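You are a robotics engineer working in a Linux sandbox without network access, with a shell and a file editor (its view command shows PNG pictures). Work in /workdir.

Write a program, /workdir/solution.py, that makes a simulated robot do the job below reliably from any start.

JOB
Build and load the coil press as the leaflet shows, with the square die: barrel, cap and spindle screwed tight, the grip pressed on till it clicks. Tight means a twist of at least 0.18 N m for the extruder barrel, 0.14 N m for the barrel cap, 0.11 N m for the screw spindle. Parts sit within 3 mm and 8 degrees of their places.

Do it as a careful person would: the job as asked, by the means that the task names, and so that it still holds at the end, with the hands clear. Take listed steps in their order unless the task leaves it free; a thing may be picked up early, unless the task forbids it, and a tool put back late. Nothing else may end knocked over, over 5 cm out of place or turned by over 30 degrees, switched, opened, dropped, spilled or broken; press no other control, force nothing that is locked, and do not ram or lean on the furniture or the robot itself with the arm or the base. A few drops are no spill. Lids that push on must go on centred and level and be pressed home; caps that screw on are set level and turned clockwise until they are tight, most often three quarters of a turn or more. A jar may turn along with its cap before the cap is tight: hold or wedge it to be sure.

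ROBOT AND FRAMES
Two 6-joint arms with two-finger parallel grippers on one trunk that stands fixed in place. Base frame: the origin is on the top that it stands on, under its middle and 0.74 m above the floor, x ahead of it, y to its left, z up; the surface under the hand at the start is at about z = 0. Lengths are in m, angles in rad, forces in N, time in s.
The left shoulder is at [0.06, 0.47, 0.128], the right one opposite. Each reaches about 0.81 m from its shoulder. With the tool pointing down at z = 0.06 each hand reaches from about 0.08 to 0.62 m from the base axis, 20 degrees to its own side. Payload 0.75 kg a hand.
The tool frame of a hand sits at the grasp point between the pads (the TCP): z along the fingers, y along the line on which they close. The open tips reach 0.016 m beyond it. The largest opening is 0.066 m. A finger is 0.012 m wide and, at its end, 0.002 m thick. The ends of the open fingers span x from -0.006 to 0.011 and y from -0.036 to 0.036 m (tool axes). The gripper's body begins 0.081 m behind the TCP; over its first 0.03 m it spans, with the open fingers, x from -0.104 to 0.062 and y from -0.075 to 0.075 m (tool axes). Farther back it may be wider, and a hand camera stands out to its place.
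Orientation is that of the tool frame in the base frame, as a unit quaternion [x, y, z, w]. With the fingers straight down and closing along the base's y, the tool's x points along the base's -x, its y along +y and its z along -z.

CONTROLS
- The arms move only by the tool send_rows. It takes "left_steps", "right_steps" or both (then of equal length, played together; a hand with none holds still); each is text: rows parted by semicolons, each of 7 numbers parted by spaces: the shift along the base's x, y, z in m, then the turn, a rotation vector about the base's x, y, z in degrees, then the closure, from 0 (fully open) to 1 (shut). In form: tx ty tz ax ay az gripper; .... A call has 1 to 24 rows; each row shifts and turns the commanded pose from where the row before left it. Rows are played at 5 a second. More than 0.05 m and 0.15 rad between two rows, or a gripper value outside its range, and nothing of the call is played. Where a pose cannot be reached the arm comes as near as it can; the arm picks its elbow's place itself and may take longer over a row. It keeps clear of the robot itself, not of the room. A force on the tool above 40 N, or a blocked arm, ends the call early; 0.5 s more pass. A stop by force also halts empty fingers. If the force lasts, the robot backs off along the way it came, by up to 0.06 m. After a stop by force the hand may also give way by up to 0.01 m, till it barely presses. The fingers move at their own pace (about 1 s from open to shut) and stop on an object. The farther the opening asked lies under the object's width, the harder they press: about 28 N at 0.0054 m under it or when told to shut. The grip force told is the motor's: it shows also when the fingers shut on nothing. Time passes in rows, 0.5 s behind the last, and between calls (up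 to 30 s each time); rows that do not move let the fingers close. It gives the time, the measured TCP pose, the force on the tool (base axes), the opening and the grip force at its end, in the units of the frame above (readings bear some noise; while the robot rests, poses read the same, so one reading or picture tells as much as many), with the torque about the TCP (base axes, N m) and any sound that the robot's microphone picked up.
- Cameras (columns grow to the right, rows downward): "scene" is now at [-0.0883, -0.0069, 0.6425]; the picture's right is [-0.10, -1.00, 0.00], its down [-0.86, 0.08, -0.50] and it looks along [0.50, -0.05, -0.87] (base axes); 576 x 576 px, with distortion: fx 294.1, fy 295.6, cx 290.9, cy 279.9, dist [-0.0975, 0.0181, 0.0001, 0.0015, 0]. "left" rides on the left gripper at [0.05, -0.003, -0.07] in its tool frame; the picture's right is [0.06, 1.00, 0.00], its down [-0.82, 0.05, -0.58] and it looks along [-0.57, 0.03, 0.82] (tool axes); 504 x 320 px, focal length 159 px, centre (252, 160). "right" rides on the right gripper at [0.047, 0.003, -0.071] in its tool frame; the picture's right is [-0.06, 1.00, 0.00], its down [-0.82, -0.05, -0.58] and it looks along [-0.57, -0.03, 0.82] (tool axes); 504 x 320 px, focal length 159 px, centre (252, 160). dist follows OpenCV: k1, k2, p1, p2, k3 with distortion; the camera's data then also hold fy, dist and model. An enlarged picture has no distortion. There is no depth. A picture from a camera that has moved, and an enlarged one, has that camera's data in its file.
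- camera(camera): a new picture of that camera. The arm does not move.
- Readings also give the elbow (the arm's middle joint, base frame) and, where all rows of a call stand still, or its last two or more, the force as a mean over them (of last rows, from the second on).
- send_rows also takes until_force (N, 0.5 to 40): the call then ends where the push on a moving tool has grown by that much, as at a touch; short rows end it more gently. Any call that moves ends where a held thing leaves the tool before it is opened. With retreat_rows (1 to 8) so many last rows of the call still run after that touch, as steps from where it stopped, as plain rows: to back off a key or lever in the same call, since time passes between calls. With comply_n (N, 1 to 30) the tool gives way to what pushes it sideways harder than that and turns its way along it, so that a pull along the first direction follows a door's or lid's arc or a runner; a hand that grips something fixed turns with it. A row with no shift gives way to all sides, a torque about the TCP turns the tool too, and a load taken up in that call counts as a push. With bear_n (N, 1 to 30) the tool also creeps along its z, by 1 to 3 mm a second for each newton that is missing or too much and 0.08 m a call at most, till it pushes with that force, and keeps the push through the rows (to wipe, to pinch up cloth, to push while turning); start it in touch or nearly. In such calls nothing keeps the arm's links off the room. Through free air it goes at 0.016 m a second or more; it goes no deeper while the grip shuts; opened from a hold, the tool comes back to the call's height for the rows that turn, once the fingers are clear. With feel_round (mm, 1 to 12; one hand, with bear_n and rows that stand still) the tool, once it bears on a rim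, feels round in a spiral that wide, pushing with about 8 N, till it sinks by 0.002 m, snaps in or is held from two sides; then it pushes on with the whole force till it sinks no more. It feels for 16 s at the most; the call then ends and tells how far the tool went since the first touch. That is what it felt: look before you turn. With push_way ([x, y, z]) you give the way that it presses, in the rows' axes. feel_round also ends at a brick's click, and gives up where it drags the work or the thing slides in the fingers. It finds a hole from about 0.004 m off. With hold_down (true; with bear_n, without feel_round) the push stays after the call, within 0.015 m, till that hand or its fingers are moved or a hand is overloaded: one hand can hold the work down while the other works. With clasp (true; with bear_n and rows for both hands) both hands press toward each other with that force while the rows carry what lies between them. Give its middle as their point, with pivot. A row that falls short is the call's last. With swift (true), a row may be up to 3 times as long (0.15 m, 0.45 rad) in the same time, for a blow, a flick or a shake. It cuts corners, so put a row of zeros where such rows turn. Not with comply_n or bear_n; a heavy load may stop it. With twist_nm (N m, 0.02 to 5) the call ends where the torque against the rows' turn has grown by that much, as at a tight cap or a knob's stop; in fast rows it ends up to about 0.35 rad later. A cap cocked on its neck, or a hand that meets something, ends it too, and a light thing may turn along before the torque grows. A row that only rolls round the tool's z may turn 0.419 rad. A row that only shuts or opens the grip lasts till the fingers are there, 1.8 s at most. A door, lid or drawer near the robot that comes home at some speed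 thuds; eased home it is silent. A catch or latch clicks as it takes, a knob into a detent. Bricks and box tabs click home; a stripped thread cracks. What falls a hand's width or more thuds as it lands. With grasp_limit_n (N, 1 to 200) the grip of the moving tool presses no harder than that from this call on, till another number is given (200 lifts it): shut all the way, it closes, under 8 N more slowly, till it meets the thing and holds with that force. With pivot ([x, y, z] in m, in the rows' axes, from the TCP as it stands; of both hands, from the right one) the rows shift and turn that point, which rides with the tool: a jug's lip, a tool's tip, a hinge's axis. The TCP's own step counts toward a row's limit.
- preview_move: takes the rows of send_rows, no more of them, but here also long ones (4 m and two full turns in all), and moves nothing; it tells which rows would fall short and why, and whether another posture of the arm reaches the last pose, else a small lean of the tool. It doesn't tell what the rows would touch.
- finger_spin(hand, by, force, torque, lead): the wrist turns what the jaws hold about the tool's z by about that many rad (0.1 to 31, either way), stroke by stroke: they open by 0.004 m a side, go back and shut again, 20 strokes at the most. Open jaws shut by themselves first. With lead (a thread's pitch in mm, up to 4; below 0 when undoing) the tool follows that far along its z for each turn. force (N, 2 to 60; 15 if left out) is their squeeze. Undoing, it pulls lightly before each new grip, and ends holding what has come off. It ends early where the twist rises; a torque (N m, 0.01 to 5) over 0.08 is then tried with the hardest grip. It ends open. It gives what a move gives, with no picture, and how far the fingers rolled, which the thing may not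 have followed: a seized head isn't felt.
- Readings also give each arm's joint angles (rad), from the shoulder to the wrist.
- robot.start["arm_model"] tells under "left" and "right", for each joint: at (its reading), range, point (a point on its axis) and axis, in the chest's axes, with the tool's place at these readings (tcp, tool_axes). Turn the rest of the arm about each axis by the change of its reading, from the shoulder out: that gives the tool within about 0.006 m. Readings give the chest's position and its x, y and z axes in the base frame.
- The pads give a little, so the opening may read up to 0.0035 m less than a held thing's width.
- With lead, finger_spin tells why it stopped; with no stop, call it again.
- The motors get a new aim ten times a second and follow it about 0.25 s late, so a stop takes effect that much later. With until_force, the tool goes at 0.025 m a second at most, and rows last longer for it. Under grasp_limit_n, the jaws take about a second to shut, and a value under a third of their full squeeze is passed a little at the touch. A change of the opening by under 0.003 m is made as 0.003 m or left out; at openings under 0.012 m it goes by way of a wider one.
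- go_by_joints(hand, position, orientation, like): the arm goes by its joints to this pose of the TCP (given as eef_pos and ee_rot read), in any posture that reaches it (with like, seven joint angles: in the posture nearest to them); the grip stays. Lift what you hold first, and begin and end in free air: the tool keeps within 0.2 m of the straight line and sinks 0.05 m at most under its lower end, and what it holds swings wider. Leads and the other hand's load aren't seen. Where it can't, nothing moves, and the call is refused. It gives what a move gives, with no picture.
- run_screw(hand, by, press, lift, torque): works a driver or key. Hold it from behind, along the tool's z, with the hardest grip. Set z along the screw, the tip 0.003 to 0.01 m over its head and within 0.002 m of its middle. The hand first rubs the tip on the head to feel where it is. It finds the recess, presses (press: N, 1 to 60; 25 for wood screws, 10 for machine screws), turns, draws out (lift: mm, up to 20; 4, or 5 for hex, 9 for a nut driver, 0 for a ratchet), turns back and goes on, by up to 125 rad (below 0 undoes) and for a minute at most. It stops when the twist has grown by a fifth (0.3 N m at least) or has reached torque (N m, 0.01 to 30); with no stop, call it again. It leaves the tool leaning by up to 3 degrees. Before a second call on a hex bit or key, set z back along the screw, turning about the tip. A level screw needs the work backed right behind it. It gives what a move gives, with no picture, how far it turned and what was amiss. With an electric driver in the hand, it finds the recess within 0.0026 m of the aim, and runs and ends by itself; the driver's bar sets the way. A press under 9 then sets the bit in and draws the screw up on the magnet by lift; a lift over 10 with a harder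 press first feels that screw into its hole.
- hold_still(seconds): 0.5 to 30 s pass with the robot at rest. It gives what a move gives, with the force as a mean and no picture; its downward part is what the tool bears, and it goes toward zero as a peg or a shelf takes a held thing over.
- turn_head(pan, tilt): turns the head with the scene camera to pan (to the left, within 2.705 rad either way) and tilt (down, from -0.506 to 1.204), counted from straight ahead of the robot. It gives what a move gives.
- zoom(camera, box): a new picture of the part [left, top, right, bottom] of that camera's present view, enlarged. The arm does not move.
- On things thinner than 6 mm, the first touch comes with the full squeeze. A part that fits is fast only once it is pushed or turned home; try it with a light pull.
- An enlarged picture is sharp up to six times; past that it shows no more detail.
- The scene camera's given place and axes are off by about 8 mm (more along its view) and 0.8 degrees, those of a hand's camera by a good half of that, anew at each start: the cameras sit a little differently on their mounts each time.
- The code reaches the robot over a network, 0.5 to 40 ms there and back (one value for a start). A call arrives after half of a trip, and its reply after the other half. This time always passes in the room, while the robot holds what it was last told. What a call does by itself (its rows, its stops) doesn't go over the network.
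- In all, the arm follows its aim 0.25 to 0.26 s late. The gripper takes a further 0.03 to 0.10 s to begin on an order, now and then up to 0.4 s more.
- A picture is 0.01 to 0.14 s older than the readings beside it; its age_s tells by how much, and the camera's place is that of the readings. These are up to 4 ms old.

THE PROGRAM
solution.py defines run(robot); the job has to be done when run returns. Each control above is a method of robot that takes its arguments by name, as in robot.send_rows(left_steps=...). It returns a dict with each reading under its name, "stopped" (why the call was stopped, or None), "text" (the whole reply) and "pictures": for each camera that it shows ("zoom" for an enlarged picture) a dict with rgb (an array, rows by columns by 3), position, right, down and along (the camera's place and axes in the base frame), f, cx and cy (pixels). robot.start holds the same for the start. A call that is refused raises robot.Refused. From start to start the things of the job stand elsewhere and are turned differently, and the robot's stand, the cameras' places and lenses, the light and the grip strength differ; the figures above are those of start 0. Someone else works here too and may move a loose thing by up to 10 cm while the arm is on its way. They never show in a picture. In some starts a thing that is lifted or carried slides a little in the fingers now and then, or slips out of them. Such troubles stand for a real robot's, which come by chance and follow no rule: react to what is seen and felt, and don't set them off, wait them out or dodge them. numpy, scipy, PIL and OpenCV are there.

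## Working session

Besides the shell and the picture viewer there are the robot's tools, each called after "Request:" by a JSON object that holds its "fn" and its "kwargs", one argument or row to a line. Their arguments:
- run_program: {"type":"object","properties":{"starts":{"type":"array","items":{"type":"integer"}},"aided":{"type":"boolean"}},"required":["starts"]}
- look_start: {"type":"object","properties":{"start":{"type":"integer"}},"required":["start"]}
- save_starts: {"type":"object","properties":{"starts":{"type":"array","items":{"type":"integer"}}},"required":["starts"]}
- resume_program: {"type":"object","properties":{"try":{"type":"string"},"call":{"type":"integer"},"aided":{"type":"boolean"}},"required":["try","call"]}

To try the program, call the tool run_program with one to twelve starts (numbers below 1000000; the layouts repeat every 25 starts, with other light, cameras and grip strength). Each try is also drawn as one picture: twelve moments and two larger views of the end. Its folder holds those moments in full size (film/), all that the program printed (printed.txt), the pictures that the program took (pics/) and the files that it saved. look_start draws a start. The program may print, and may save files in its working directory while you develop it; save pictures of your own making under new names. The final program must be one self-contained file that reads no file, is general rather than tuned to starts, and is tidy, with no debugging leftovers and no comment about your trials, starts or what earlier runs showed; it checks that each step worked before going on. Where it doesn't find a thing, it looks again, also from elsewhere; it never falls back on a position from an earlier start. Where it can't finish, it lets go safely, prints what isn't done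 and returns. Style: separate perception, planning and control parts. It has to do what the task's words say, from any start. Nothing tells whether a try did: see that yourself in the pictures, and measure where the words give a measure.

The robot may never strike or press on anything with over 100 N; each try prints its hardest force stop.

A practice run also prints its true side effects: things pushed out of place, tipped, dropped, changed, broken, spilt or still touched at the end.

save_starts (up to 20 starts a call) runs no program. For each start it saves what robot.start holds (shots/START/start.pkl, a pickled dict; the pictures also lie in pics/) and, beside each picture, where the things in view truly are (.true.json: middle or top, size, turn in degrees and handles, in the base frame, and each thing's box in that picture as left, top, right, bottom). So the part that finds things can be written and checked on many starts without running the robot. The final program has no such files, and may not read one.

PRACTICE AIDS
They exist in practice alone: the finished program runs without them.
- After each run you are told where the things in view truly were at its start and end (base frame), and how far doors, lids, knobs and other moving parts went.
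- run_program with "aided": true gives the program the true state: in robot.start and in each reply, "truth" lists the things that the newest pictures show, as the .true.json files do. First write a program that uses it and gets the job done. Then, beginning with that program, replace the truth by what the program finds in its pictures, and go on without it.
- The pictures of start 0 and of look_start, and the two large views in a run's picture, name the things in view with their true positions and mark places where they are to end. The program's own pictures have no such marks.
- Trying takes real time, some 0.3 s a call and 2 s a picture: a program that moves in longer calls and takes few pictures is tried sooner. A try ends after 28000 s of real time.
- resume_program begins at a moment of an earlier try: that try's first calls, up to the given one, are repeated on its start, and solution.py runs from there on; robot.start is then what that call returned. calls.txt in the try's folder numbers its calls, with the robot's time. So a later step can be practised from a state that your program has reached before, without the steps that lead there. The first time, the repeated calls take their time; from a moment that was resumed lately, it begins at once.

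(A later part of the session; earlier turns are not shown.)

```bash
cd /workdir && cat src/p5_job.py
```

```text
# ======================================================================================
# Handling
# ======================================================================================

AREA = (-0.045, -0.6), (0.78, 0.6)      # the part of the table that the arms work on
COARSE, FINE = 0.003, 0.0008            # sizes of a pixel in views of all of it


def in_area(point):
    return bool((point[:2] > AREA[0]).all() and (point[:2] < AREA[1]).all())


def leaning(pose, by, about, count=4):
    """The pose, and the pose tipped to several sides about a point."""
    return [pose] + [pose.turned(rot(by * heading(a)), about) for a in around(count)]


def matched(part, pose, seen):
    """A pose of a round part, moved onto a sighting of it without turning it about its axis."""
    seen = max(ends(part, seen), key=lambda end: end.axis @ pose.axis)
    axis = Z if seen.axis[2] > 0.994 else seen.axis
    middle = part.middle(pose)
    pose = pose.turned(turn_onto(pose.axis, axis), middle).shifted(part.middle(seen) - middle)
    if part is DIE:
        pose = pose @ Pose(rot_z(wrap((pose.inv @ seen).yaw, np.pi / 2)))
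    return pose


def distinct(chain, tools, count):
    """The first few of some tool poses that differ clearly from each other."""
    chosen = []
    for tool in tools:
        if len(chosen) < count and all(
                joint_span(chain.inverse(tool), chain.inverse(other)) > 0.5 for other in chosen):
            chosen.append(tool)
    return chosen


class Workshop:
    """Finds, takes and lays down things with either arm, and keeps track of them."""

    def __init__(self, robot):
        self.link = Link(robot)
        self.world = World()
        self.world.places[MAST] = Pose()
        self.arms = [Arm(self.link, "left"), Arm(self.link, "right")]
        self.scene = None
        self.cloths = None
        self.refuted = []       # parts, each with a point where a hand looked for it in vain
        self.last_seen = {}
        self.laid_down = []     # a part for each time that it was moved to another spot
        self.deeper = 0.0       # correction of a grasp's depth after the fingers have missed

    def planner(self, arm):
        return Planner(self.world, arm)

    def by_nearness(self, point):
        return sorted(self.arms, key=lambda arm: norm(arm.chain.shoulder - point))

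    @property
    def builder(self):
        """The arm that reaches the press best."""
        return self.by_nearness(self.world.places[STAND].p)[0]

    def travel(self, arm, tool):
        for _ in range(3):
            if postures := self.planner(arm).route(arm.chain.inverse(tool)):
                if stopped := arm.travel(postures):
                    raise Trouble(stopped)
                return
            arm.line(self.planner(arm).escape())
        raise Trouble(f"the {arm.hand} arm has no free way")

    def park(self, arm):
        if not arm.parked:
            side = np.sign(arm.chain.shoulder[1])
            self.travel(arm, arm.chain.facing(arm.chain.shoulder + [0.24, 0.12 * side, 0.15]))
            arm.parked = True

    def go(self, arm, tool):
        """Bring the tool to a pose through free air, with the other arm out of the way."""
        self.park(self.arms[arm is self.arms[0]])
        arm.parked = False
        self.travel(arm, tool)

    def set_up(self, pan):
        """Find everything with the head turned so, and tie both arms to what it sees."""
        self.link("turn_head", pan=pan, tilt=1.05)
        self.scene = View(self.link("camera", camera="scene")["pictures"]["scene"])
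        self.find_furniture()
        self.survey()
        for arm in self.by_nearness(self.world.places[STAND].p)[::-1]:
            self.calibrate(arm)

    def photograph(self):
        """Enlarged views of the whole table from the head, with the arms aside."""
        for arm in self.arms:
            self.park(arm)
        xs, ys = (np.linspace(a, b, 2 + int((b - a) / 0.44)) for a, b in zip(*AREA))
        tiles = [np.array([(x, y, 0) for x in xs[i:i + 2] for y in ys[j:j + 2]])
                 for i in range(len(xs) - 1) for j in range(len(ys) - 1)]
        return [take_view(self.link, "scene", self.scene, tile, 0.012) for tile in tiles]

    def table_view(self, views, grain):
        """The head's views joined to one of the table from above, the robot itself hidden."""
        table = overhead(views, *AREA, grain)
        table.hide([0.056 * heading(a) + back * X for a in around(12) for back in (0, -0.15)], 1)
        for arm in self.arms:
            table.hide(PEDESTAL.hull + arm.chain.shoulder * [1, 1, 0], 1)
        return table

    def find_furniture(self):
        """Find the leaflet and the board, and correct the scene camera's pose by the board."""
        views = self.photograph()
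        leaflet = find_leaflet(self.table_view(views, COARSE))
        coarse, fine = overhead(views, *AREA, COARSE), overhead(views, *AREA, FINE)
        for table, face in product((coarse, fine), leaflet_faces(leaflet)):
            table.hide(face, 3)
        board = find_board(coarse, fine, np.append(np.mean(AREA, axis=0), 0))
        if board.score < 0.25:
            raise Trouble("the board is not in sight")
        level = Pose().turned(turn_onto(board.pose.axis, Z), self.scene.pose.p)
        level = level.shifted(-level(board.pose.p)[2] * Z)
        for view in [self.scene, *views]:
            view.pose = level @ view.pose
        self.world.places[BOARD] = level @ board.pose
        self.world.places[LEAFLET] = find_leaflet(self.table_view(views, COARSE))

    def survey(self):
        """Find the press, the cloths and all loose parts from the head."""
        world, table = self.world, self.table_view(self.photograph(), FINE)
        self.hide_leaflet(table)
        stand = find_stand(table, world.press(), world.floor)
        if stand.edges > 0.35 and norm(stand.pose.p - world.places.get(STAND, Pose()).p) > 0.015:
            world.move_press(Pose(rot_z(stand.pose.yaw), [*stand.pose.p[:2], BOARD.height]))
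        if STAND not in world.places:
            raise Trouble("the stand is not in sight")
        for part in [STAND, *world.built]:
            table.hide_body(part.shape, world.places[part])
        cloths, corner = find_cloths(table), table.on_level((0, 0), 0)
        world.places.pop(self.cloths, None)
        self.cloths = Part("cloths", None, Heap(cloths[::4, ::4], 4 * table.pixel_size(corner)))
        world.places[self.cloths] = Pose(rot_z(np.pi), corner)
        table.hide_mask(cloths | find_floor(table))
        loose = [part for part in ORDER + BYSTANDERS if part not in world.built]
        for part, seen in find_parts(table, loose, world.floor, self.refuted).items():
            known = world.places.get(part)
            if not known or seen.score > 0.45 and part.apart(seen.pose, known) > 0.015:
                world.places[part] = seen.pose

    def hide_leaflet(self, view):
        for face in leaflet_faces(self.world.places[LEAFLET]):
            view.hide(face, 6)

    def search(self, part):
        """Look for a lost part: from the head, and then from the hands near where it last was."""
        world = self.world
        self.survey()
        if part in world.places and sum(other is part for other, _ in self.refuted) < 2:
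            return
        last = self.last_seen.get(part, world.places[STAND].p)
        points = [np.array([x, y, 0]) for x in np.arange(0.03, 0.75, 0.17)
                  for y in np.arange(-0.425, 0.43, 0.17)]
        for point in sorted(points, key=lambda point: norm(point - last))[:12]:
            arm = self.by_nearness(point)[0]
            for tool in self.planner(arm).viewpoints(point, (0.2, 0.26))[:1]:
                self.go(arm, tool)
                view = arm.look(point + 0.11 * np.array([X, -X, Y, -Y]))
                self.hide_leaflet(view)
                for other, pose in world.places.items():
                    if other is not part and other in [STAND, *ORDER, *BYSTANDERS]:
                        view.hide_body(other.shape, pose, 1)
                for seen in sorted(scan(view, part, world.floor), key=lambda seen: -seen.score):
                    if seen.sure and in_area(part.middle(seen.pose)):
                        world.places[part] = seen.pose
                        return
        if part not in world.places:
            self.refuted = []
            raise Trouble(f"the {part.name} is nowhere to be seen")

    def sight(self, arm, part, guesses, radius, shape=None, doubt=FREE):
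        """Look for a part, or another shape in its frame, near some guessed poses."""
        colour = None if shape else part.colour
        shape = shape or part.shape
        outline = shape.hull[:32 * len(shape.tubes)]
        view = arm.look(np.vstack([guess(outline) for guess in guesses]), radius + 0.005,
                        arm.part is not part)
        seen = locate(view, shape, colour, guesses, radius, doubt)
        if part is DIE and arm.part is not DIE:     # only its hole tells it from the empty boss
            seen.all_round *= min(judge(view, SQUARE_HOLE, None, seen.pose).edges / 0.65, 1)
        return seen

    def calibrate(self, arm):
        """Find the arm's joint zero errors by the stand, or else by another upright part."""
        for part in (STAND, CAP, RING, DIE, PISTON):
            pose = self.world.places.get(part)
            if pose and pose.axis[2] > 0.99:
                choices = self.planner(arm).viewpoints(pose.at(part.height), (0.08, 0.13, 0.2))
                if len(choices) >= 20 and self.calibrate_by(arm, part, choices):
                    return
        raise Trouble(f"the {arm.hand} hand's views do not agree with each other")

    def calibrate_by(self, arm, part, choices):
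        """Look at a landmark from very different postures; returns whether the views agree."""
        pose, top = self.world.places[part], Pose(p=0.9 * part.height * Z)
        height = self.world.floor(pose.p) + (RAILS[part].height if part in RAILS else 0) + top.p[2]
        place = surveyed = self.scene.on_level(self.scene.project(pose(top.p)), height)
        taken, sightings, misfit = [], [], np.inf
        while len(taken) < 12 and len(sightings) < 7:
            tool = choices[0] if not taken else max(choices, key=lambda tool: min(
                joint_span(arm.chain.inverse(tool), q) for q in taken) - arm.chain.strain(tool)
                - 5 * norm(tool.p - place))
            choices.remove(tool)
            taken.append(arm.chain.inverse(tool))
            self.go(arm, tool)
            if len(taken) == 1:
                arm.cast += colour_cast(arm.look(), self.world.places[BOARD])
            doubt = (0.07, 0.035, 0.02)[min(len(sightings), 2)]
            guess = Pose(rot_z(pose.yaw), place - top.p)
            seen = self.sight(arm, part, leaning(guess, 1.5 * doubt, place), doubt)
            if seen.edges > 0.55 and seen.colour > 0.3:
                sightings.append((arm.q - arm.offsets, arm.pose.inv @ seen.pose @ top))
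                arm.offsets, place, misfit = fit_offsets(arm.chain, sightings, surveyed)
        agree = len(sightings) >= 4 and misfit < 2 and norm(surveyed - place) < 0.04
        if agree:
            arm.rebase(surveyed - place)
        else:
            arm.offsets = np.zeros(6)
        return agree

    def recognise(self, arm, part, middle):
        """The pose of a loose part near a point, whichever way it rests; None if it is not seen."""
        guesses, seen = attitudes(part, middle, True), Sighting(None)
        for farther, doubt in ((0, RESTING), (0, FREE), (-0.09, FREE), (0.09, FREE))[part.stands:]:
            if not seen.sure or part.stands and seen.edges < 0.7:
                shifted = [guess.shifted(farther * (middle - arm.eye)) for guess in guesses]
                seen = max(seen, self.sight(arm, part, shifted, 0.03, doubt=doubt),
                           key=lambda seen: (seen.sure, seen.score))
        if not (seen.sure and in_area(part.middle(seen.pose))):
            return None
        pose = max(ends(part, seen.pose), key=lambda end: end.axis[2])
        if part.stands and 0.5 < pose.axis[2] < 0.994:      # a tilt shows poorly from above
            guess = pose.turned(turn_onto(pose.axis, Z), part.middle(pose))
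            upright = self.sight(arm, part, [guess], 0.005, doubt=UPRIGHT)
            leeway = 0.1 if seen.edges > 0.65 else 0.2
            if upright.edges > seen.edges - (leeway if self.world.may_lean(part, pose) else 0.3):
                pose = upright.pose
        self.last_seen[part] = part.middle(pose)
        return self.world.rested(part, matched(part, pose, pose), arm.eye, 0.002)

    def find(self, arm, part):
        """Look at a loose part and its neighbours from close by, from elsewhere if need be."""
        places = self.world.places
        middle = part.middle(places[part])
        self.last_seen.setdefault(part, middle)
        arm.open()
        for tool in distinct(arm.chain, self.planner(arm).viewpoints(middle), 2):
            self.go(arm, tool)
            if pose := self.recognise(arm, part, middle):
                places[part] = pose
                for other in self.world.neighbours(part, 0.03):
                    seen = self.sight(arm, other, [places[other]], 0.012)
                    if seen.sure:
                        places[other] = self.world.rested(other, seen.pose, arm.eye, 0.002)
                    elif other in self.world.neighbours(part, -0.004):
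                        self.forget(other)
                return
            self.world.mishaps.append(tool)
        self.forget(part)
        raise Trouble(f"the {part.name} is not where it was seen")

    def forget(self, part):
        """Note that a part is not at its supposed place."""
        self.refuted.append((part, part.middle(self.world.places.pop(part))))

    def pick(self, arm, part, carry):
        """Take a part up; returns false if from right above it turns out to lie differently."""
        world, tool = self.world, carry.source @ carry.grasp
        arm.open(carry.opening)
        self.go(arm, tool.shifted(HOVER * Z))
        world.mishaps.append(tool)      # until the part is in the fingers
        seen = self.sight(arm, part, [carry.source], 0.01, part.shape)
        agrees = part.apart(seen.pose, carry.source) < 0.005
        if not (seen.sure or agrees and seen.edges > 0.4):
            del world.places[part]
            if pose := self.recognise(arm, part, part.middle(carry.source)):
                world.places[part] = pose
                return False
            raise Trouble(f"the {part.name} does not lie as it was seen")
        source = matched(part, carry.source, seen.pose)
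        if unit(arm.eye - part.middle(source))[2] > 0.7:    # from above, its height shows poorly
            source = world.rested(part, source, arm.eye, 0.006)
        world.places[part] = source
        if angle_between(source.axis, carry.source.axis) > 0.25:
            return False
        tool = (source @ carry.grasp).shifted(-self.deeper * Z)
        arm.line(tool.shifted(0.003 * Z))
        arm.settle(tool, aside=0.0015, height=0.001 if part is RING else 0.0015, tilt=0.03)
        if norm(arm.pose(PINCH) - tool(PINCH)) > 0.008:
            self.let_go(arm, part)
            raise Trouble(f"the fingers did not get down to the {part.name}")
        arm.shut(part.squeeze)
        if not -0.004 < arm.opening - part.width < max(0.1 * part.width, 0.002):
            with_rail = part in RAILS and arm.opening > part.width
            self.deeper = wrap(self.deeper + (-0.0015 if with_rail else 0.0015), 0.0075)
            self.let_go(arm, part)
            raise Trouble(f"the fingers missed the {part.name}")
        self.deeper, world.mishaps = 0.0, []
        arm.part, arm.held = part, arm.pose.inv @ source
        del world.places[part]
        self.refuted = [pair for pair in self.refuted if pair[0] is not part]
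        if part in RAILS:
            world.places.setdefault(RAILS[part], Pose(world.places[BOARD].R, source.at(-0.008)))
        arm.line(tool.shifted(HOVER * Z))
        self.check_load(arm)
        return True

    def check_load(self, arm):
        """Measure how the part sits in the fingers now: it may have slid or slipped out."""
        part, pose = arm.part, arm.load
        self.last_seen[part] = pose.p
        if arm.opening < part.width - 0.0045 and part is not SPINDLE or arm.opening < 0.002:
            arm.open()
            raise Trouble(f"the {part.name} slipped out of the fingers")
        seen = self.sight(arm, part, [pose], 0.004, part.shape)
        if seen.edges < (0.5 if part is SPINDLE else 0.6):
            pivoted = [pose.turned(rot(angle * arm.pose.R[:, 1]), arm.pose(PINCH))
                       for angle in np.arange(-0.75, 0.76, 0.15)]
            other = self.sight(arm, part, pivoted, 0.015, part.shape)
            seen = other if other.score > seen.score + 0.06 else seen
        if seen.edges > 0.45:
            arm.held = arm.pose.inv @ seen.pose @ Pose(rot_z(
                0 if part is DIE else (seen.pose.inv @ pose).yaw))

    def let_go(self, arm, part):
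        """Open the fingers and draw the hand up, clear of the part."""
        arm.open(approach_width(part, 0.014))
        arm.line(arm.pose.shifted(0.035 * Z - 0.01 * arm.pose.axis))

    def lay_down(self, arm, carry):
        part, tool = arm.part, carry.target @ carry.grasp
        self.go(arm, tool.shifted(HOVER * Z))
        self.check_load(arm)
        level = arm.carrying(carry.target, tool)
        if self.planner(arm).has_room(part, level.shifted(0.004 * Z)):
            tool = level
        above = (tool @ arm.held)(part.shape.hull)[:, 2].min() - self.world.floor(carry.target.p)
        arm.line(tool.shifted((0.006 - above) * Z))
        arm.line(tool.shifted((-0.002 - above) * Z), 0.002)
        self.world.places[part] = arm.load
        self.laid_down.append(part)
        self.let_go(arm, part)

    def put_aside(self, arm):
        """Lay what an arm holds on the board: ready for a new grasp, or else just as it is held."""
        carry = ferrying(self.world, arm.part, arm, self.builder)
        if carry.cost == np.inf:
            carry = self.planner(arm).unloading()
        self.lay_down(arm, carry)

    def choose(self, arm, part, easy):
        """The best way for an arm to carry a loose part, and whether that leads to the press."""
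        direct = self.planner(arm).delivery(part, self.world.places[part])
        if direct.cost > easy:
            staged = ferrying(self.world, part, arm, self.builder, direct.cost + 0.5)
            if staged.cost < np.inf:
                return staged, False
        return direct, True

    def take(self, part, easy):
        """Take a loose part in a grasp that reaches the press, or lay it where one does.

        A way to the press that costs no more than easy is taken at once.
        """
        source = self.world.places[part]
        costs = {arm: self.planner(arm).delivery(part, source).cost for arm in self.arms}
        arms = [arm for arm in self.by_nearness(source.p)
                if self.planner(arm).viewpoints(part.middle(source))]
        for arm in sorted(arms, key=lambda arm: min(costs[arm], easy)):
            self.find(arm, part)
            for _ in range(2):
                carry, direct = self.choose(arm, part, easy)
                if carry.cost == np.inf:
                    break
                if self.pick(arm, part, carry):
                    return None if direct else self.lay_down(arm, carry)
        self.cloths.shape.give += 0.008
        if not arms:
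            self.forget(part)
        raise Trouble(f"no hand can take the {part.name} as it lies")

    def fetch(self, part):
        """Returns the arm that then holds the part, ready for the press."""
        for moves in range(5):
            for arm in self.arms:
                if arm.part is part:
                    return arm
            if self.laid_down.count(part) >= 8:
                break
            if part not in self.world.places:
                self.search(part)
            self.take(part, 2.1 + 0.6 * moves ** 2)
        raise Trouble(f"no grasp of the {part.name} reaches the press")
```

```bash
cd /workdir && cat src/p6_build.py
```

```text
# ======================================================================================
# The job
# ======================================================================================

TRIMS = np.array([(0, 0), (2, 0), (-2, 0), (0, 1.3), (0, -1.3)]) / 1000    # ahead and aside


class Job:
    """Builds the press on its stand, one part after the other."""

    def __init__(self, shop):
        self.shop, self.world = shop, shop.world
        self.surveyor = None    # the arm that measured the press last

    @property
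    def stand(self):
        return self.world.places[STAND]

    def build(self):
        for part in ORDER:
            self.install(part)
            self.world.built.append(part)
            self.world.move_press(self.stand)
            print(f"The {part.name} is in place.")

    def install(self, part):
        """Bring a part to its seat, taking up the work again wherever a trouble has left it."""
        on_press = False
        for _ in range(15):
            try:
                pose = None
                if not on_press:
                    pose = self.deliver(self.shop.fetch(part), part)
                    on_press = True
                if self.complete(part, pose):
                    return
                on_press = False
            except Trouble as trouble:
                print(f"Trouble: {trouble}.")
                on_press = on_press or self.recover(part)
        raise Trouble(f"the {part.name} could not be built in")

    def recover(self, part):
        """After a trouble on the way; returns whether the part may have come down on the press."""
        self.surveyor = None
        for arm in self.shop.arms:
            try:
                if arm.part:
                    self.shop.check_load(arm)
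                    if part.thread and has_entered(part, self.stand.inv @ arm.load):
                        self.shop.let_go(arm, part)
            except Trouble as trouble:
                print(f"Trouble: {trouble}.")
        lost = part not in self.world.places and not any(arm.part for arm in self.shop.arms)
        return lost and norm((self.shop.last_seen.get(part, Z) - self.stand.p)[:2]) < 0.04

    def measure_press(self, arm, level, radius):
        """Correct the press's place at a level over its foot; returns whether it was seen."""
        seen = self.shop.sight(arm, STAND, [self.stand], radius, self.world.press(), STANDING)
        if seen.edges > 0.45:
            self.world.move_press(Pose(self.stand.R, seen.pose.at(level) - level * Z))
            self.surveyor = arm
        return seen.edges > 0.45

    def find_press(self, arm, tool, level):
        """Measure the press afresh from near a tool pose, past what the hand holds."""
        vantages = self.shop.planner(arm).vantages(tool, self.world.press(), self.stand,
                                                   self.stand.at(level - 0.012)[2])
        for radius, vantage in zip((0.012, 0.03), vantages[::3]):
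            self.shop.go(arm, vantage)
            if self.measure_press(arm, level, radius):
                return
        self.shop.put_aside(arm)
        self.shop.survey()
        raise Trouble("the press was not where it had stood")

    def inspect(self, arm, part, guesses, radius, doubt=CLOSE):
        """A sighting of a part on the press, its pose given in the stand's frame."""
        height = self.stand.inv(guesses[0].p)[2]
        below = [(other.shape, other.seat - height) for other in [STAND, *self.world.built]]
        seen = self.shop.sight(arm, part, guesses, radius, stacked([(part.shape, 0)], below), doubt)
        pose = max(ends(part, seen.pose), key=lambda end: end.axis[2])
        return replace(seen, pose=self.stand.inv @ pose)

    def line_up(self, arm, part):
        """Hold the part just over the press; returns the tool pose at which it enters."""
        planner = self.shop.planner(arm)
        way = arm.held.inv
        cost, target = planner.setting(part, way, planner.entries(part, way))
        if cost == np.inf:
            self.shop.put_aside(arm)
            raise Trouble(f"the {part.name} sat awry in the fingers")
        self.find_press(arm, target @ way, part.entry)
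        target = Pose(target.R, self.stand.at(part.entry))
        self.shop.go(arm, (target @ way).shifted(0.02 * Z))
        self.shop.check_load(arm)
        return arm.carrying(target, target @ way)

    def hook_on(self, arm, level, trim):
        """Hang the ring's far side over the boss, draw it taut, then lower the held side.

        It is drawn by the waist alone, which gives most and leaves the hand's height as it is.
        """
        foot, bore, waist = level(arm.held.p), 2 * RING.shape.tubes[0, 2], arm.chain.shoulder
        swept = np.cross(Z, foot - waist)
        sense = np.sign(swept @ (level(PINCH) - foot))
        ahead = sense * unit(swept)
        aside, far = np.cross(Z, ahead), foot - bore / 2 * ahead
        hook = level.inv(far)

        def ring(tip, pull, depth):
            return level.turned(rot(tip * aside), far).shifted(
                (pull + trim[1]) * ahead + 0.6 * trim[0] * aside - depth * Z)

        arm.line(ring(RING.tip, -0.0035, -0.006), 0.006)
        arm.settle(ring(RING.tip, -0.0035, -0.002), hook, 0.0008, 0.002, 0.03, tries=5)
        arm.settle(ring(RING.tip, -0.0035, 0.004), hook, 0.001, 0.0012, 0.04, tries=5)
        arm.line(arm.pose.turned(rot_z(sense * 0.0085 / norm(swept)), waist), 0.002, force=0 * Z)
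        for share, pull in ((0.5, 0.004), (1, 0.003)):
            depth = max(far[2] - arm.pose(hook)[2], 0.0035)
            tip = RING.tip + share * (-min((depth + 0.0005) / bore, 0.13) - RING.tip)
            arm.line(ring(tip, pull, min(depth, 0.005)), 0.003, force=0 * Z)
        sunk = far[2] + 0.0015 - arm.pose(TIPS)[:, 2].min()
        if sunk > 0:        # the inner finger must not be wedged beside the boss as it opens
            arm.settle(arm.pose.shifted((sunk + 0.0005) * Z), PINCH, 0.001, 0.0008, 0.04, tries=3)

    def lead_in(self, arm, part, level, trim):
        """Dip the part's low edge in, slide it on until that touches, then set it level.

        Returns the angle by which it was then turned into its thread.
        """
        turn = self.shop.planner(arm).first_turn(part, level)[1] if part.thread else 0
        foot, ahead = level(arm.held.p), heading(bearing(level))
        if arm.chain.strain(level.turned(rot(part.tip * np.cross(Z, ahead)), foot)) == np.inf:
            ahead = -ahead
        aside = np.cross(Z, ahead)
        shift, slide = trim[0] * ahead + trim[1] * aside, 0.0025 * abs(np.sign(part.tip)) * ahead
        tilted = level.turned(rot(part.tip * aside), foot).shifted(shift)
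        over, push = tilted.shifted(0.01 * Z - slide), -2.5 * Z
        arm.line(over, 0.006)
        arm.settle(over, arm.held.p, 0.0008, 0.003, 0.03, tries=6)
        arm.line(tilted.shifted(-slide), 0.002, force=push)
        arm.line(tilted.shifted(-0.001 * Z + slide), 0.001, force=push)
        down = level.shifted(shift + 0.4 * slide - part.sink * Z)
        if part is DIE:     # lightly held, it stays flat in its recess while the hand turns
            arm.shut(9)
        arm.line(down, 0.003, force=push / 2)
        if part.thread:
            arm.swing(down.shifted(-0.4 * slide), self.stand.p, -turn, force=push / 2)
        return turn

    def deliver(self, arm, part):
        """Bring the held part into the press and let go; returns its pose in the stand's frame."""
        for trim in TRIMS:
            level, turn = self.line_up(arm, part), 0
            if part is RING:
                self.hook_on(arm, level, trim)
            else:
                turn = self.lead_in(arm, part, level, trim)
            seen = self.inspect(arm, part, [arm.load], 0.004)
            pose = seen.pose if seen.edges > 0.5 else self.stand.inv @ arm.load
            if is_hooked(pose) if part is RING else has_entered(part, pose):
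                if part is GRIP and not arm.bear_down():
                    break
                self.world.places[part] = self.stand @ pose
                self.shop.let_go(arm, part)
                return pose
            print(f"The {part.name} stayed on the rim.")
            self.withdraw(arm, part, turn)
        arm.line(arm.pose.shifted(0.03 * Z), 0.005)
        self.shop.put_aside(arm)
        raise Trouble(f"the {part.name} would not go in")

    def withdraw(self, arm, part, turn):
        """Turn a part back and lift it off the press, but leave it there if its thread holds it."""
        arm.shut(part.squeeze)
        if turn:
            arm.swing(arm.pose, self.stand.p, turn, force=Z)
        tool, height = arm.pose, arm.load.p[2]
        arm.line(tool.shifted(0.016 * Z), 0.005)
        self.shop.check_load(arm)
        if part.thread and arm.load.p[2] < height + 0.007:
            arm.line(tool, 0.005, force=0 * Z)
            self.shop.let_go(arm, part)
            raise Trouble(f"the {part.name} does not come off again")
        arm.line(tool.shifted(0.025 * Z), 0.005)

    def complete(self, part, delivered):
        """Tighten and check a part that was left on the press; false if it has to be taken anew.

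        delivered is its pose when it was let go, if it was let go on purpose.
        """
        arm, pose = self.shop.builder, delivered
        arm.open()
        if not (delivered and part.thread and arm is self.surveyor):
            pose = self.examine(arm, part, 0.4 if delivered and part is not RING else 0.55)
        if pose and (part.thread and has_entered(part, pose)
                     or part is SPINDLE and is_upright(pose)):
            pose = self.screw(arm, part, min(pose.p[2], part.entry - 0.006 * (part is SPINDLE)))
        if pose and is_seated(part, pose) and (delivered or part is not GRIP):
            return True
        print(f"The {part.name} is not in its seat.")
        self.world.places.pop(part, None)
        if pose:
            self.world.places[part] = self.stand @ pose
        return False

    def examine(self, arm, part, enough):
        """The pose of a part in or on the press in the stand's frame, or None if it is not there.

        A sighting at its seat that scores enough ends the search; any other has to be clearer.
        """
        planner, middle = self.shop.planner(arm), self.stand.at(part.seat + part.height / 2)
        if part in CHARGE:
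            tools = planner.overviews(self.stand.at(part.entry))
        else:
            tools = planner.viewpoints(middle, (0.06, 0.1), 0.7 * (part in (DIE, SPINDLE)))
        may_stick = part.thread or part is RING
        heights = np.arange(part.seat, part.entry, 0.004) if may_stick else [part.seat]
        doubtful = Sighting(None)
        for tool in distinct(arm.chain, tools, 2):
            self.shop.go(arm, tool)
            if arm is not self.surveyor:
                self.measure_press(arm, part.entry, 0.012)
            within = self.inspect(arm, part, [Pose(self.stand.R, self.stand.at(height))
                                              for height in heights], 0.003,
                                  SNUG if part in CHARGE else CLOSE)
            if within.score > enough and (part.thread or is_seated(part, within.pose)):
                return within.pose
            above = self.stand.at(part.entry + part.height / 3)
            upon = self.inspect(arm, part, attitudes(part, above, True), 0.03, FREE)
            seen = max(within, upon, key=lambda seen: seen.score)
            if seen.score > 0.6:
                return seen.pose
            if seen.score > doubtful.score and (seen.score > 0.45 if seen is within else seen.sure):
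                doubtful = seen
        return doubtful.pose

    def screw(self, arm, part, height):
        """Screw a part tight, or else out again if it sticks; returns its pose on the stand."""
        self.world.places[part] = Pose(p=self.stand.at(height))
        lean, first, angle = self.shop.planner(arm).stroke(part, self.world.places[part])
        way = grasp(part, first, lean)
        self.shop.go(arm, way.shifted(self.stand.at(height + part.height - part.hold + 0.02)))
        arm.line(way.shifted(self.stand.at(height)))
        pose, tight = self.tighten(arm, part, way, angle, self.gauge(arm, part, height))
        if not tight:
            print(f"The {part.name} sticks in its thread and is turned out again.")
            top, lead = part.entry - 0.005, part.thread.rise * angle
            for height in np.arange(pose.p[2], top + part.thread.pitch, lead):
                start = grasp(part, first - angle, lean).shifted(self.stand.at(min(height, top)))
                self.stroke(arm, part, start, -angle, 3)
            pose = self.gauge(arm, part, top)
        self.shop.let_go(arm, part)
        return pose

    def tighten(self, arm, part, way, angle, pose):
        """Turn a part down stroke by stroke; returns its pose and whether it is tight."""
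        lead, stalls = part.thread.rise * angle, 0
        for _ in range(20):
            height, stops = pose.p[2], []
            count = max(1 + int(0.001 / lead), min(int((height - part.seat) / lead), 4))
            while len(stops) < count and sum(stops[-2:]) < 2:
                start = way.shifted(self.stand.at(max(height - len(stops) * lead, part.seat)))
                stops.append(self.stroke(arm, part, start, angle, stalls))
            pose = self.gauge(arm, part, max(height - count * lead, part.seat))
            stalls = stalls + 1 if height - pose.p[2] < 0.4 * len(stops) * lead else 0
            if is_seated(part, pose) and (sum(stops[-2:]) == 2 or stalls + any(stops) > 1):
                print(f"The {part.name} is down and turns no more",
                      f"under a twist of {part.thread.sought:.2f} N m." if any(stops) else
                      "before the fingers slip.")
                return pose, True
            if stalls == 3:
                break
        return pose, False

    def stroke(self, arm, part, start, angle, vigour):
        """Grip, turn clockwise, open and swing back; returns whether the twist ended the turn."""
        axis, thread = self.stand.p, part.thread
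        arm.settle(start, aside=0.002, height=0.0025, tilt=0.05, tries=3)
        arm.shut(thread.squeeze * 1.15 ** vigour)
        inward = {"force": -(3 + vigour) * Z, "twist_nm": thread.sought}
        options = inward if angle > 0 else {"force": Z}
        stopped = arm.swing(start, axis, -angle, thread.rise * angle, **options)
        done = wrap(bearing(start) - bearing(arm.pose))
        arm.open(approach_width(part, 0.014))
        arm.swing(start.turned(rot_z(-done), axis).shifted(-thread.rise * done * Z), axis, done)
        return "torque grew" in (stopped or "")

    def gauge(self, arm, part, height):
        """Measure a screwed part between the open fingers, and by it the press's place."""
        seen = self.inspect(arm, part, [Pose(p=self.stand.at(height + more))
                                        for more in (0, 0.002, -0.002)], 0.004)
        if seen.edges < 0.4:
            self.shop.let_go(arm, part)
            raise Trouble(f"the {part.name} is out of sight")
        drift = 0.6 * seen.pose.at(part.hold) * [1, 1, 0]
        self.world.move_press(self.stand @ Pose(p=drift))
        self.world.places[part] = Pose(p=self.stand.at(seen.pose.p[2]))
        return seen.pose.shifted(-drift)


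def is_upright(pose, aside=0.006):
    """Whether a pose in the stand's frame stands on the press's axis."""
    return norm(pose.p[:2]) < aside and angle_between(pose.axis, Z) < np.radians(6)


def has_entered(part, pose):
    """Whether a part's whole foot, posed in the stand's frame, is past the rim that takes it."""
    radius = 0.005 if part in (SPINDLE, GRIP) else part.shape.bounds[1][0]
    highest = pose.p[2] + 0.5 * radius * np.sin(angle_between(pose.axis, Z))
    if part is DIE and abs(wrap(pose.yaw, np.pi / 2)) > np.radians(5):
        return False
    if part is DIE and norm(pose.p[:2]) < 0.001:    # centred, it drops in once it is let go
        highest -= 0.0015
    depth = 0.006 if part in CHARGE else {DIE: 0.0005, SPINDLE: 0.0045}.get(part, 0.0015)
    return highest < part.entry - depth and norm(pose.p[:2]) < (0.018 if part is SPINDLE else 0.008)


def is_hooked(pose):
    """Whether the held ring, posed in the stand's frame, hangs round the boss with its far side."""
    lowest = pose.p[2] - 0.023 * np.sin(angle_between(pose.axis, Z))
    return lowest < RING.entry - 0.001 and norm(pose.p[:2]) < 0.003


def is_seated(part, pose):
    """Whether a pose in the stand's frame is the part's place; the barrel pushes the ring home."""
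    if part is RING:
        return pose.p[2] + 0.022 * np.sin(angle_between(pose.axis, Z)) < part.entry - 0.0015
    if part in (RED_PLUG, WHITE_PLUG):
        return pose.p[2] < part.entry - part.height
    square = part is not DIE or abs(wrap(pose.yaw, np.pi / 2)) < np.radians(8)
    return (square and abs(pose.p[2] - part.seat) < {DIE: 0.0017, GRIP: 0.01}.get(part, 0.0035)
            and is_upright(pose, 0.01 if part is GRIP else 0.005))


def retreat(shop):
    """Put down whatever is still held and take both hands out of the way."""
    for step, arm in product((shop.put_aside, shop.park), shop.arms):
        try:
            if arm.part or step == shop.park:
                step(arm)
        except Trouble as trouble:
            print(f"Trouble: {trouble}.")


def run(robot):
    shop = Workshop(robot)
    try:
        for pan in (0, 0.15, -0.15):
            try:
                shop.set_up(pan)
                break
            except Trouble as trouble:
                print(f"Trouble: {trouble}.")
        else:
            raise Trouble("the work place could not be made out")
        Job(shop).build()
        print("The coil press is built and loaded.")
    except Trouble as trouble:
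        missing = ", ".join(part.name for part in ORDER if part not in shop.world.built)
        print(f"Stopped: {trouble}. Not built in: {missing}.")
    retreat(shop)
```

```bash
cd /workdir && cat runs/064_start1001/printed.txt; ls runs/064_start1001 runs/064_start1001/pics | head -30; ls runs/064_start1001/pics | wc -l; sed -n 800,900p runs/064_start1001/calls.txt | cut -c1-200
```

```text
The sealing ring is in place.
The square die stayed on the rim.
Trouble: the square die sat awry in the fingers.
The square die is in place.
The extruder barrel is down and turns no more under a twist of 0.23 N m.
The extruder barrel is in place.
The terracotta clay plug is in place.
The white clay plug is in place.
The extruder piston is in place.
The barrel cap is down and turns no more under a twist of 0.18 N m.
The barrel cap is in place.
Trouble: stopped in row 6 (right hand): the held thing left the tool; the commanded pose is now the measured one.
Trouble: the screw spindle slipped out of the fingers.
The screw spindle is down and turns no more under a twist of 0.14 N m.
The screw spindle is in place.
Trouble: stopped in row 14 (right hand): the held thing left the tool; the commanded pose is now the measured one.
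Trouble: the black hand grip slipped out of the fingers.
Trouble: the black hand grip is not where it was seen.
Trouble: the black hand grip is not where it was seen.
Trouble: the black hand grip is not where it was seen.
Trouble: the black hand grip is not where it was seen.
Trouble: the black hand grip is not where it was seen.
Trouble: the black hand grip is not where it was seen.
Trouble: the black hand grip is not where it was seen.
Trouble: the black hand grip is not where it was seen.
Trouble: the black hand grip is not where it was seen.
Trouble: the black hand grip is not where it was seen.
Trouble: the black hand grip is not where it was seen.
Trouble: the black hand grip does not lie as it was seen.
Trouble: the black hand grip does not lie as it was seen.
Trouble: the black hand grip does not lie as it was seen.
Stopped: the black hand grip could not be built in. Not built in: black hand grip.
runs/064_start1001:
calls.txt
film
film.png
pics
printed.txt
solution.py

runs/064_start1001/pics:
000_left.json
000_left.png
000_right.json
000_right.png
000_scene.json
000_scene.png
002_scene.json
002_scene.png
009_zoom.json
009_zoom.png
010_zoom.json
010_zoom.png
011_zoom.json
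011_zoom.png
012_zoom.json
012_zoom.png
013_zoom.json
013_zoom.png
014_zoom.json
014_zoom.png
015_zoom.json
762
800 1809.7 s send_rows
801 1811.2 s send_rows
802 1811.2 s zoom
803 1816.5 s send_rows
804 1818.1 s send_rows
805 1823.5 s send_rows
806 1825.4 s send_rows
807 1825.4 s zoom
808 1825.5 s zoom
809 1825.5 s zoom
810 1825.5 s zoom
811 1825.6 s zoom
812 1825.6 s zoom
813 1842.4 s send_rows
814 1845.0 s send_rows
815 1845.0 s zoom
816 1848.2 s send_rows
817 1848.2 s zoom
818 1853.0 s send_rows
819 1853.0 s zoom
820 1857.7 s send_rows
821 1860.9 s send_rows
822 1860.9 s zoom
823 1861.2 s zoom
824 1861.4 s zoom
825 1867.3 s send_rows
826 1870.8 s send_rows
827 1870.9 s zoom
828 1871.3 s zoom
829 1871.8 s zoom
830 1877.7 s send_rows
831 1880.9 s send_rows
832 1880.9 s zoom
833 1880.9 s zoom
834 1880.9 s zoom
835 1881.0 s zoom
836 1881.0 s zoom
837 1881.0 s zoom
838 1897.0 s send_rows
839 1899.5 s send_rows
840 1899.6 s zoom
841 1902.6 s send_rows
842 1902.6 s zoom
843 1907.4 s send_rows
844 1907.4 s zoom
845 1912.3 s send_rows
846 1917.1 s send_rows
847 1917.1 s zoom
848 1917.4 s zoom
849 1917.7 s zoom
850 1923.5 s send_rows
851 1928.8 s send_rows
852 1931.1 s send_rows
853 1931.1 s zoom
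854 1931.4 s zoom
855 1931.7 s zoom
856 1937.5 s send_rows
857 1942.8 s send_rows
858 1943.5 s send_rows
859 1943.5 s zoom
860 1943.6 s zoom
861 1943.6 s zoom
862 1943.6 s zoom
863 1943.7 s zoom
864 1943.7 s zoom
865 1959.8 s send_rows
866 1962.3 s send_rows
867 1962.3 s zoom
868 1965.5 s send_rows
869 1965.5 s zoom
870 1970.2 s send_rows
871 1970.2 s zoom
872 1975.0 s send_rows
873 1980.8 s send_rows
874 1982.3 s send_rows
875 1982.3 s zoom
876 1982.6 s zoom
877 1982.8 s zoom
878 1988.6 s send_rows
879 1991.3 s send_rows
880 1991.3 s zoom
881 1991.6 s zoom
882 1991.8 s zoom
883 1997.4 s send_rows
884 2000.3 s send_rows
885 2000.3 s zoom
886 2000.4 s zoom
887 2000.4 s zoom
888 2000.4 s zoom
889 2000.5 s zoom
890 2000.5 s zoom
891 2012.9 s send_rows
892 2012.9 s zoom
893 2017.5 s send_rows
894 2017.5 s zoom
895 2021.7 s send_rows
896 2021.8 s zoom
897 2024.6 s send_rows
898 2028.3 s send_rows
899 2028.3 s zoom
900 2028.5 s zoom
```

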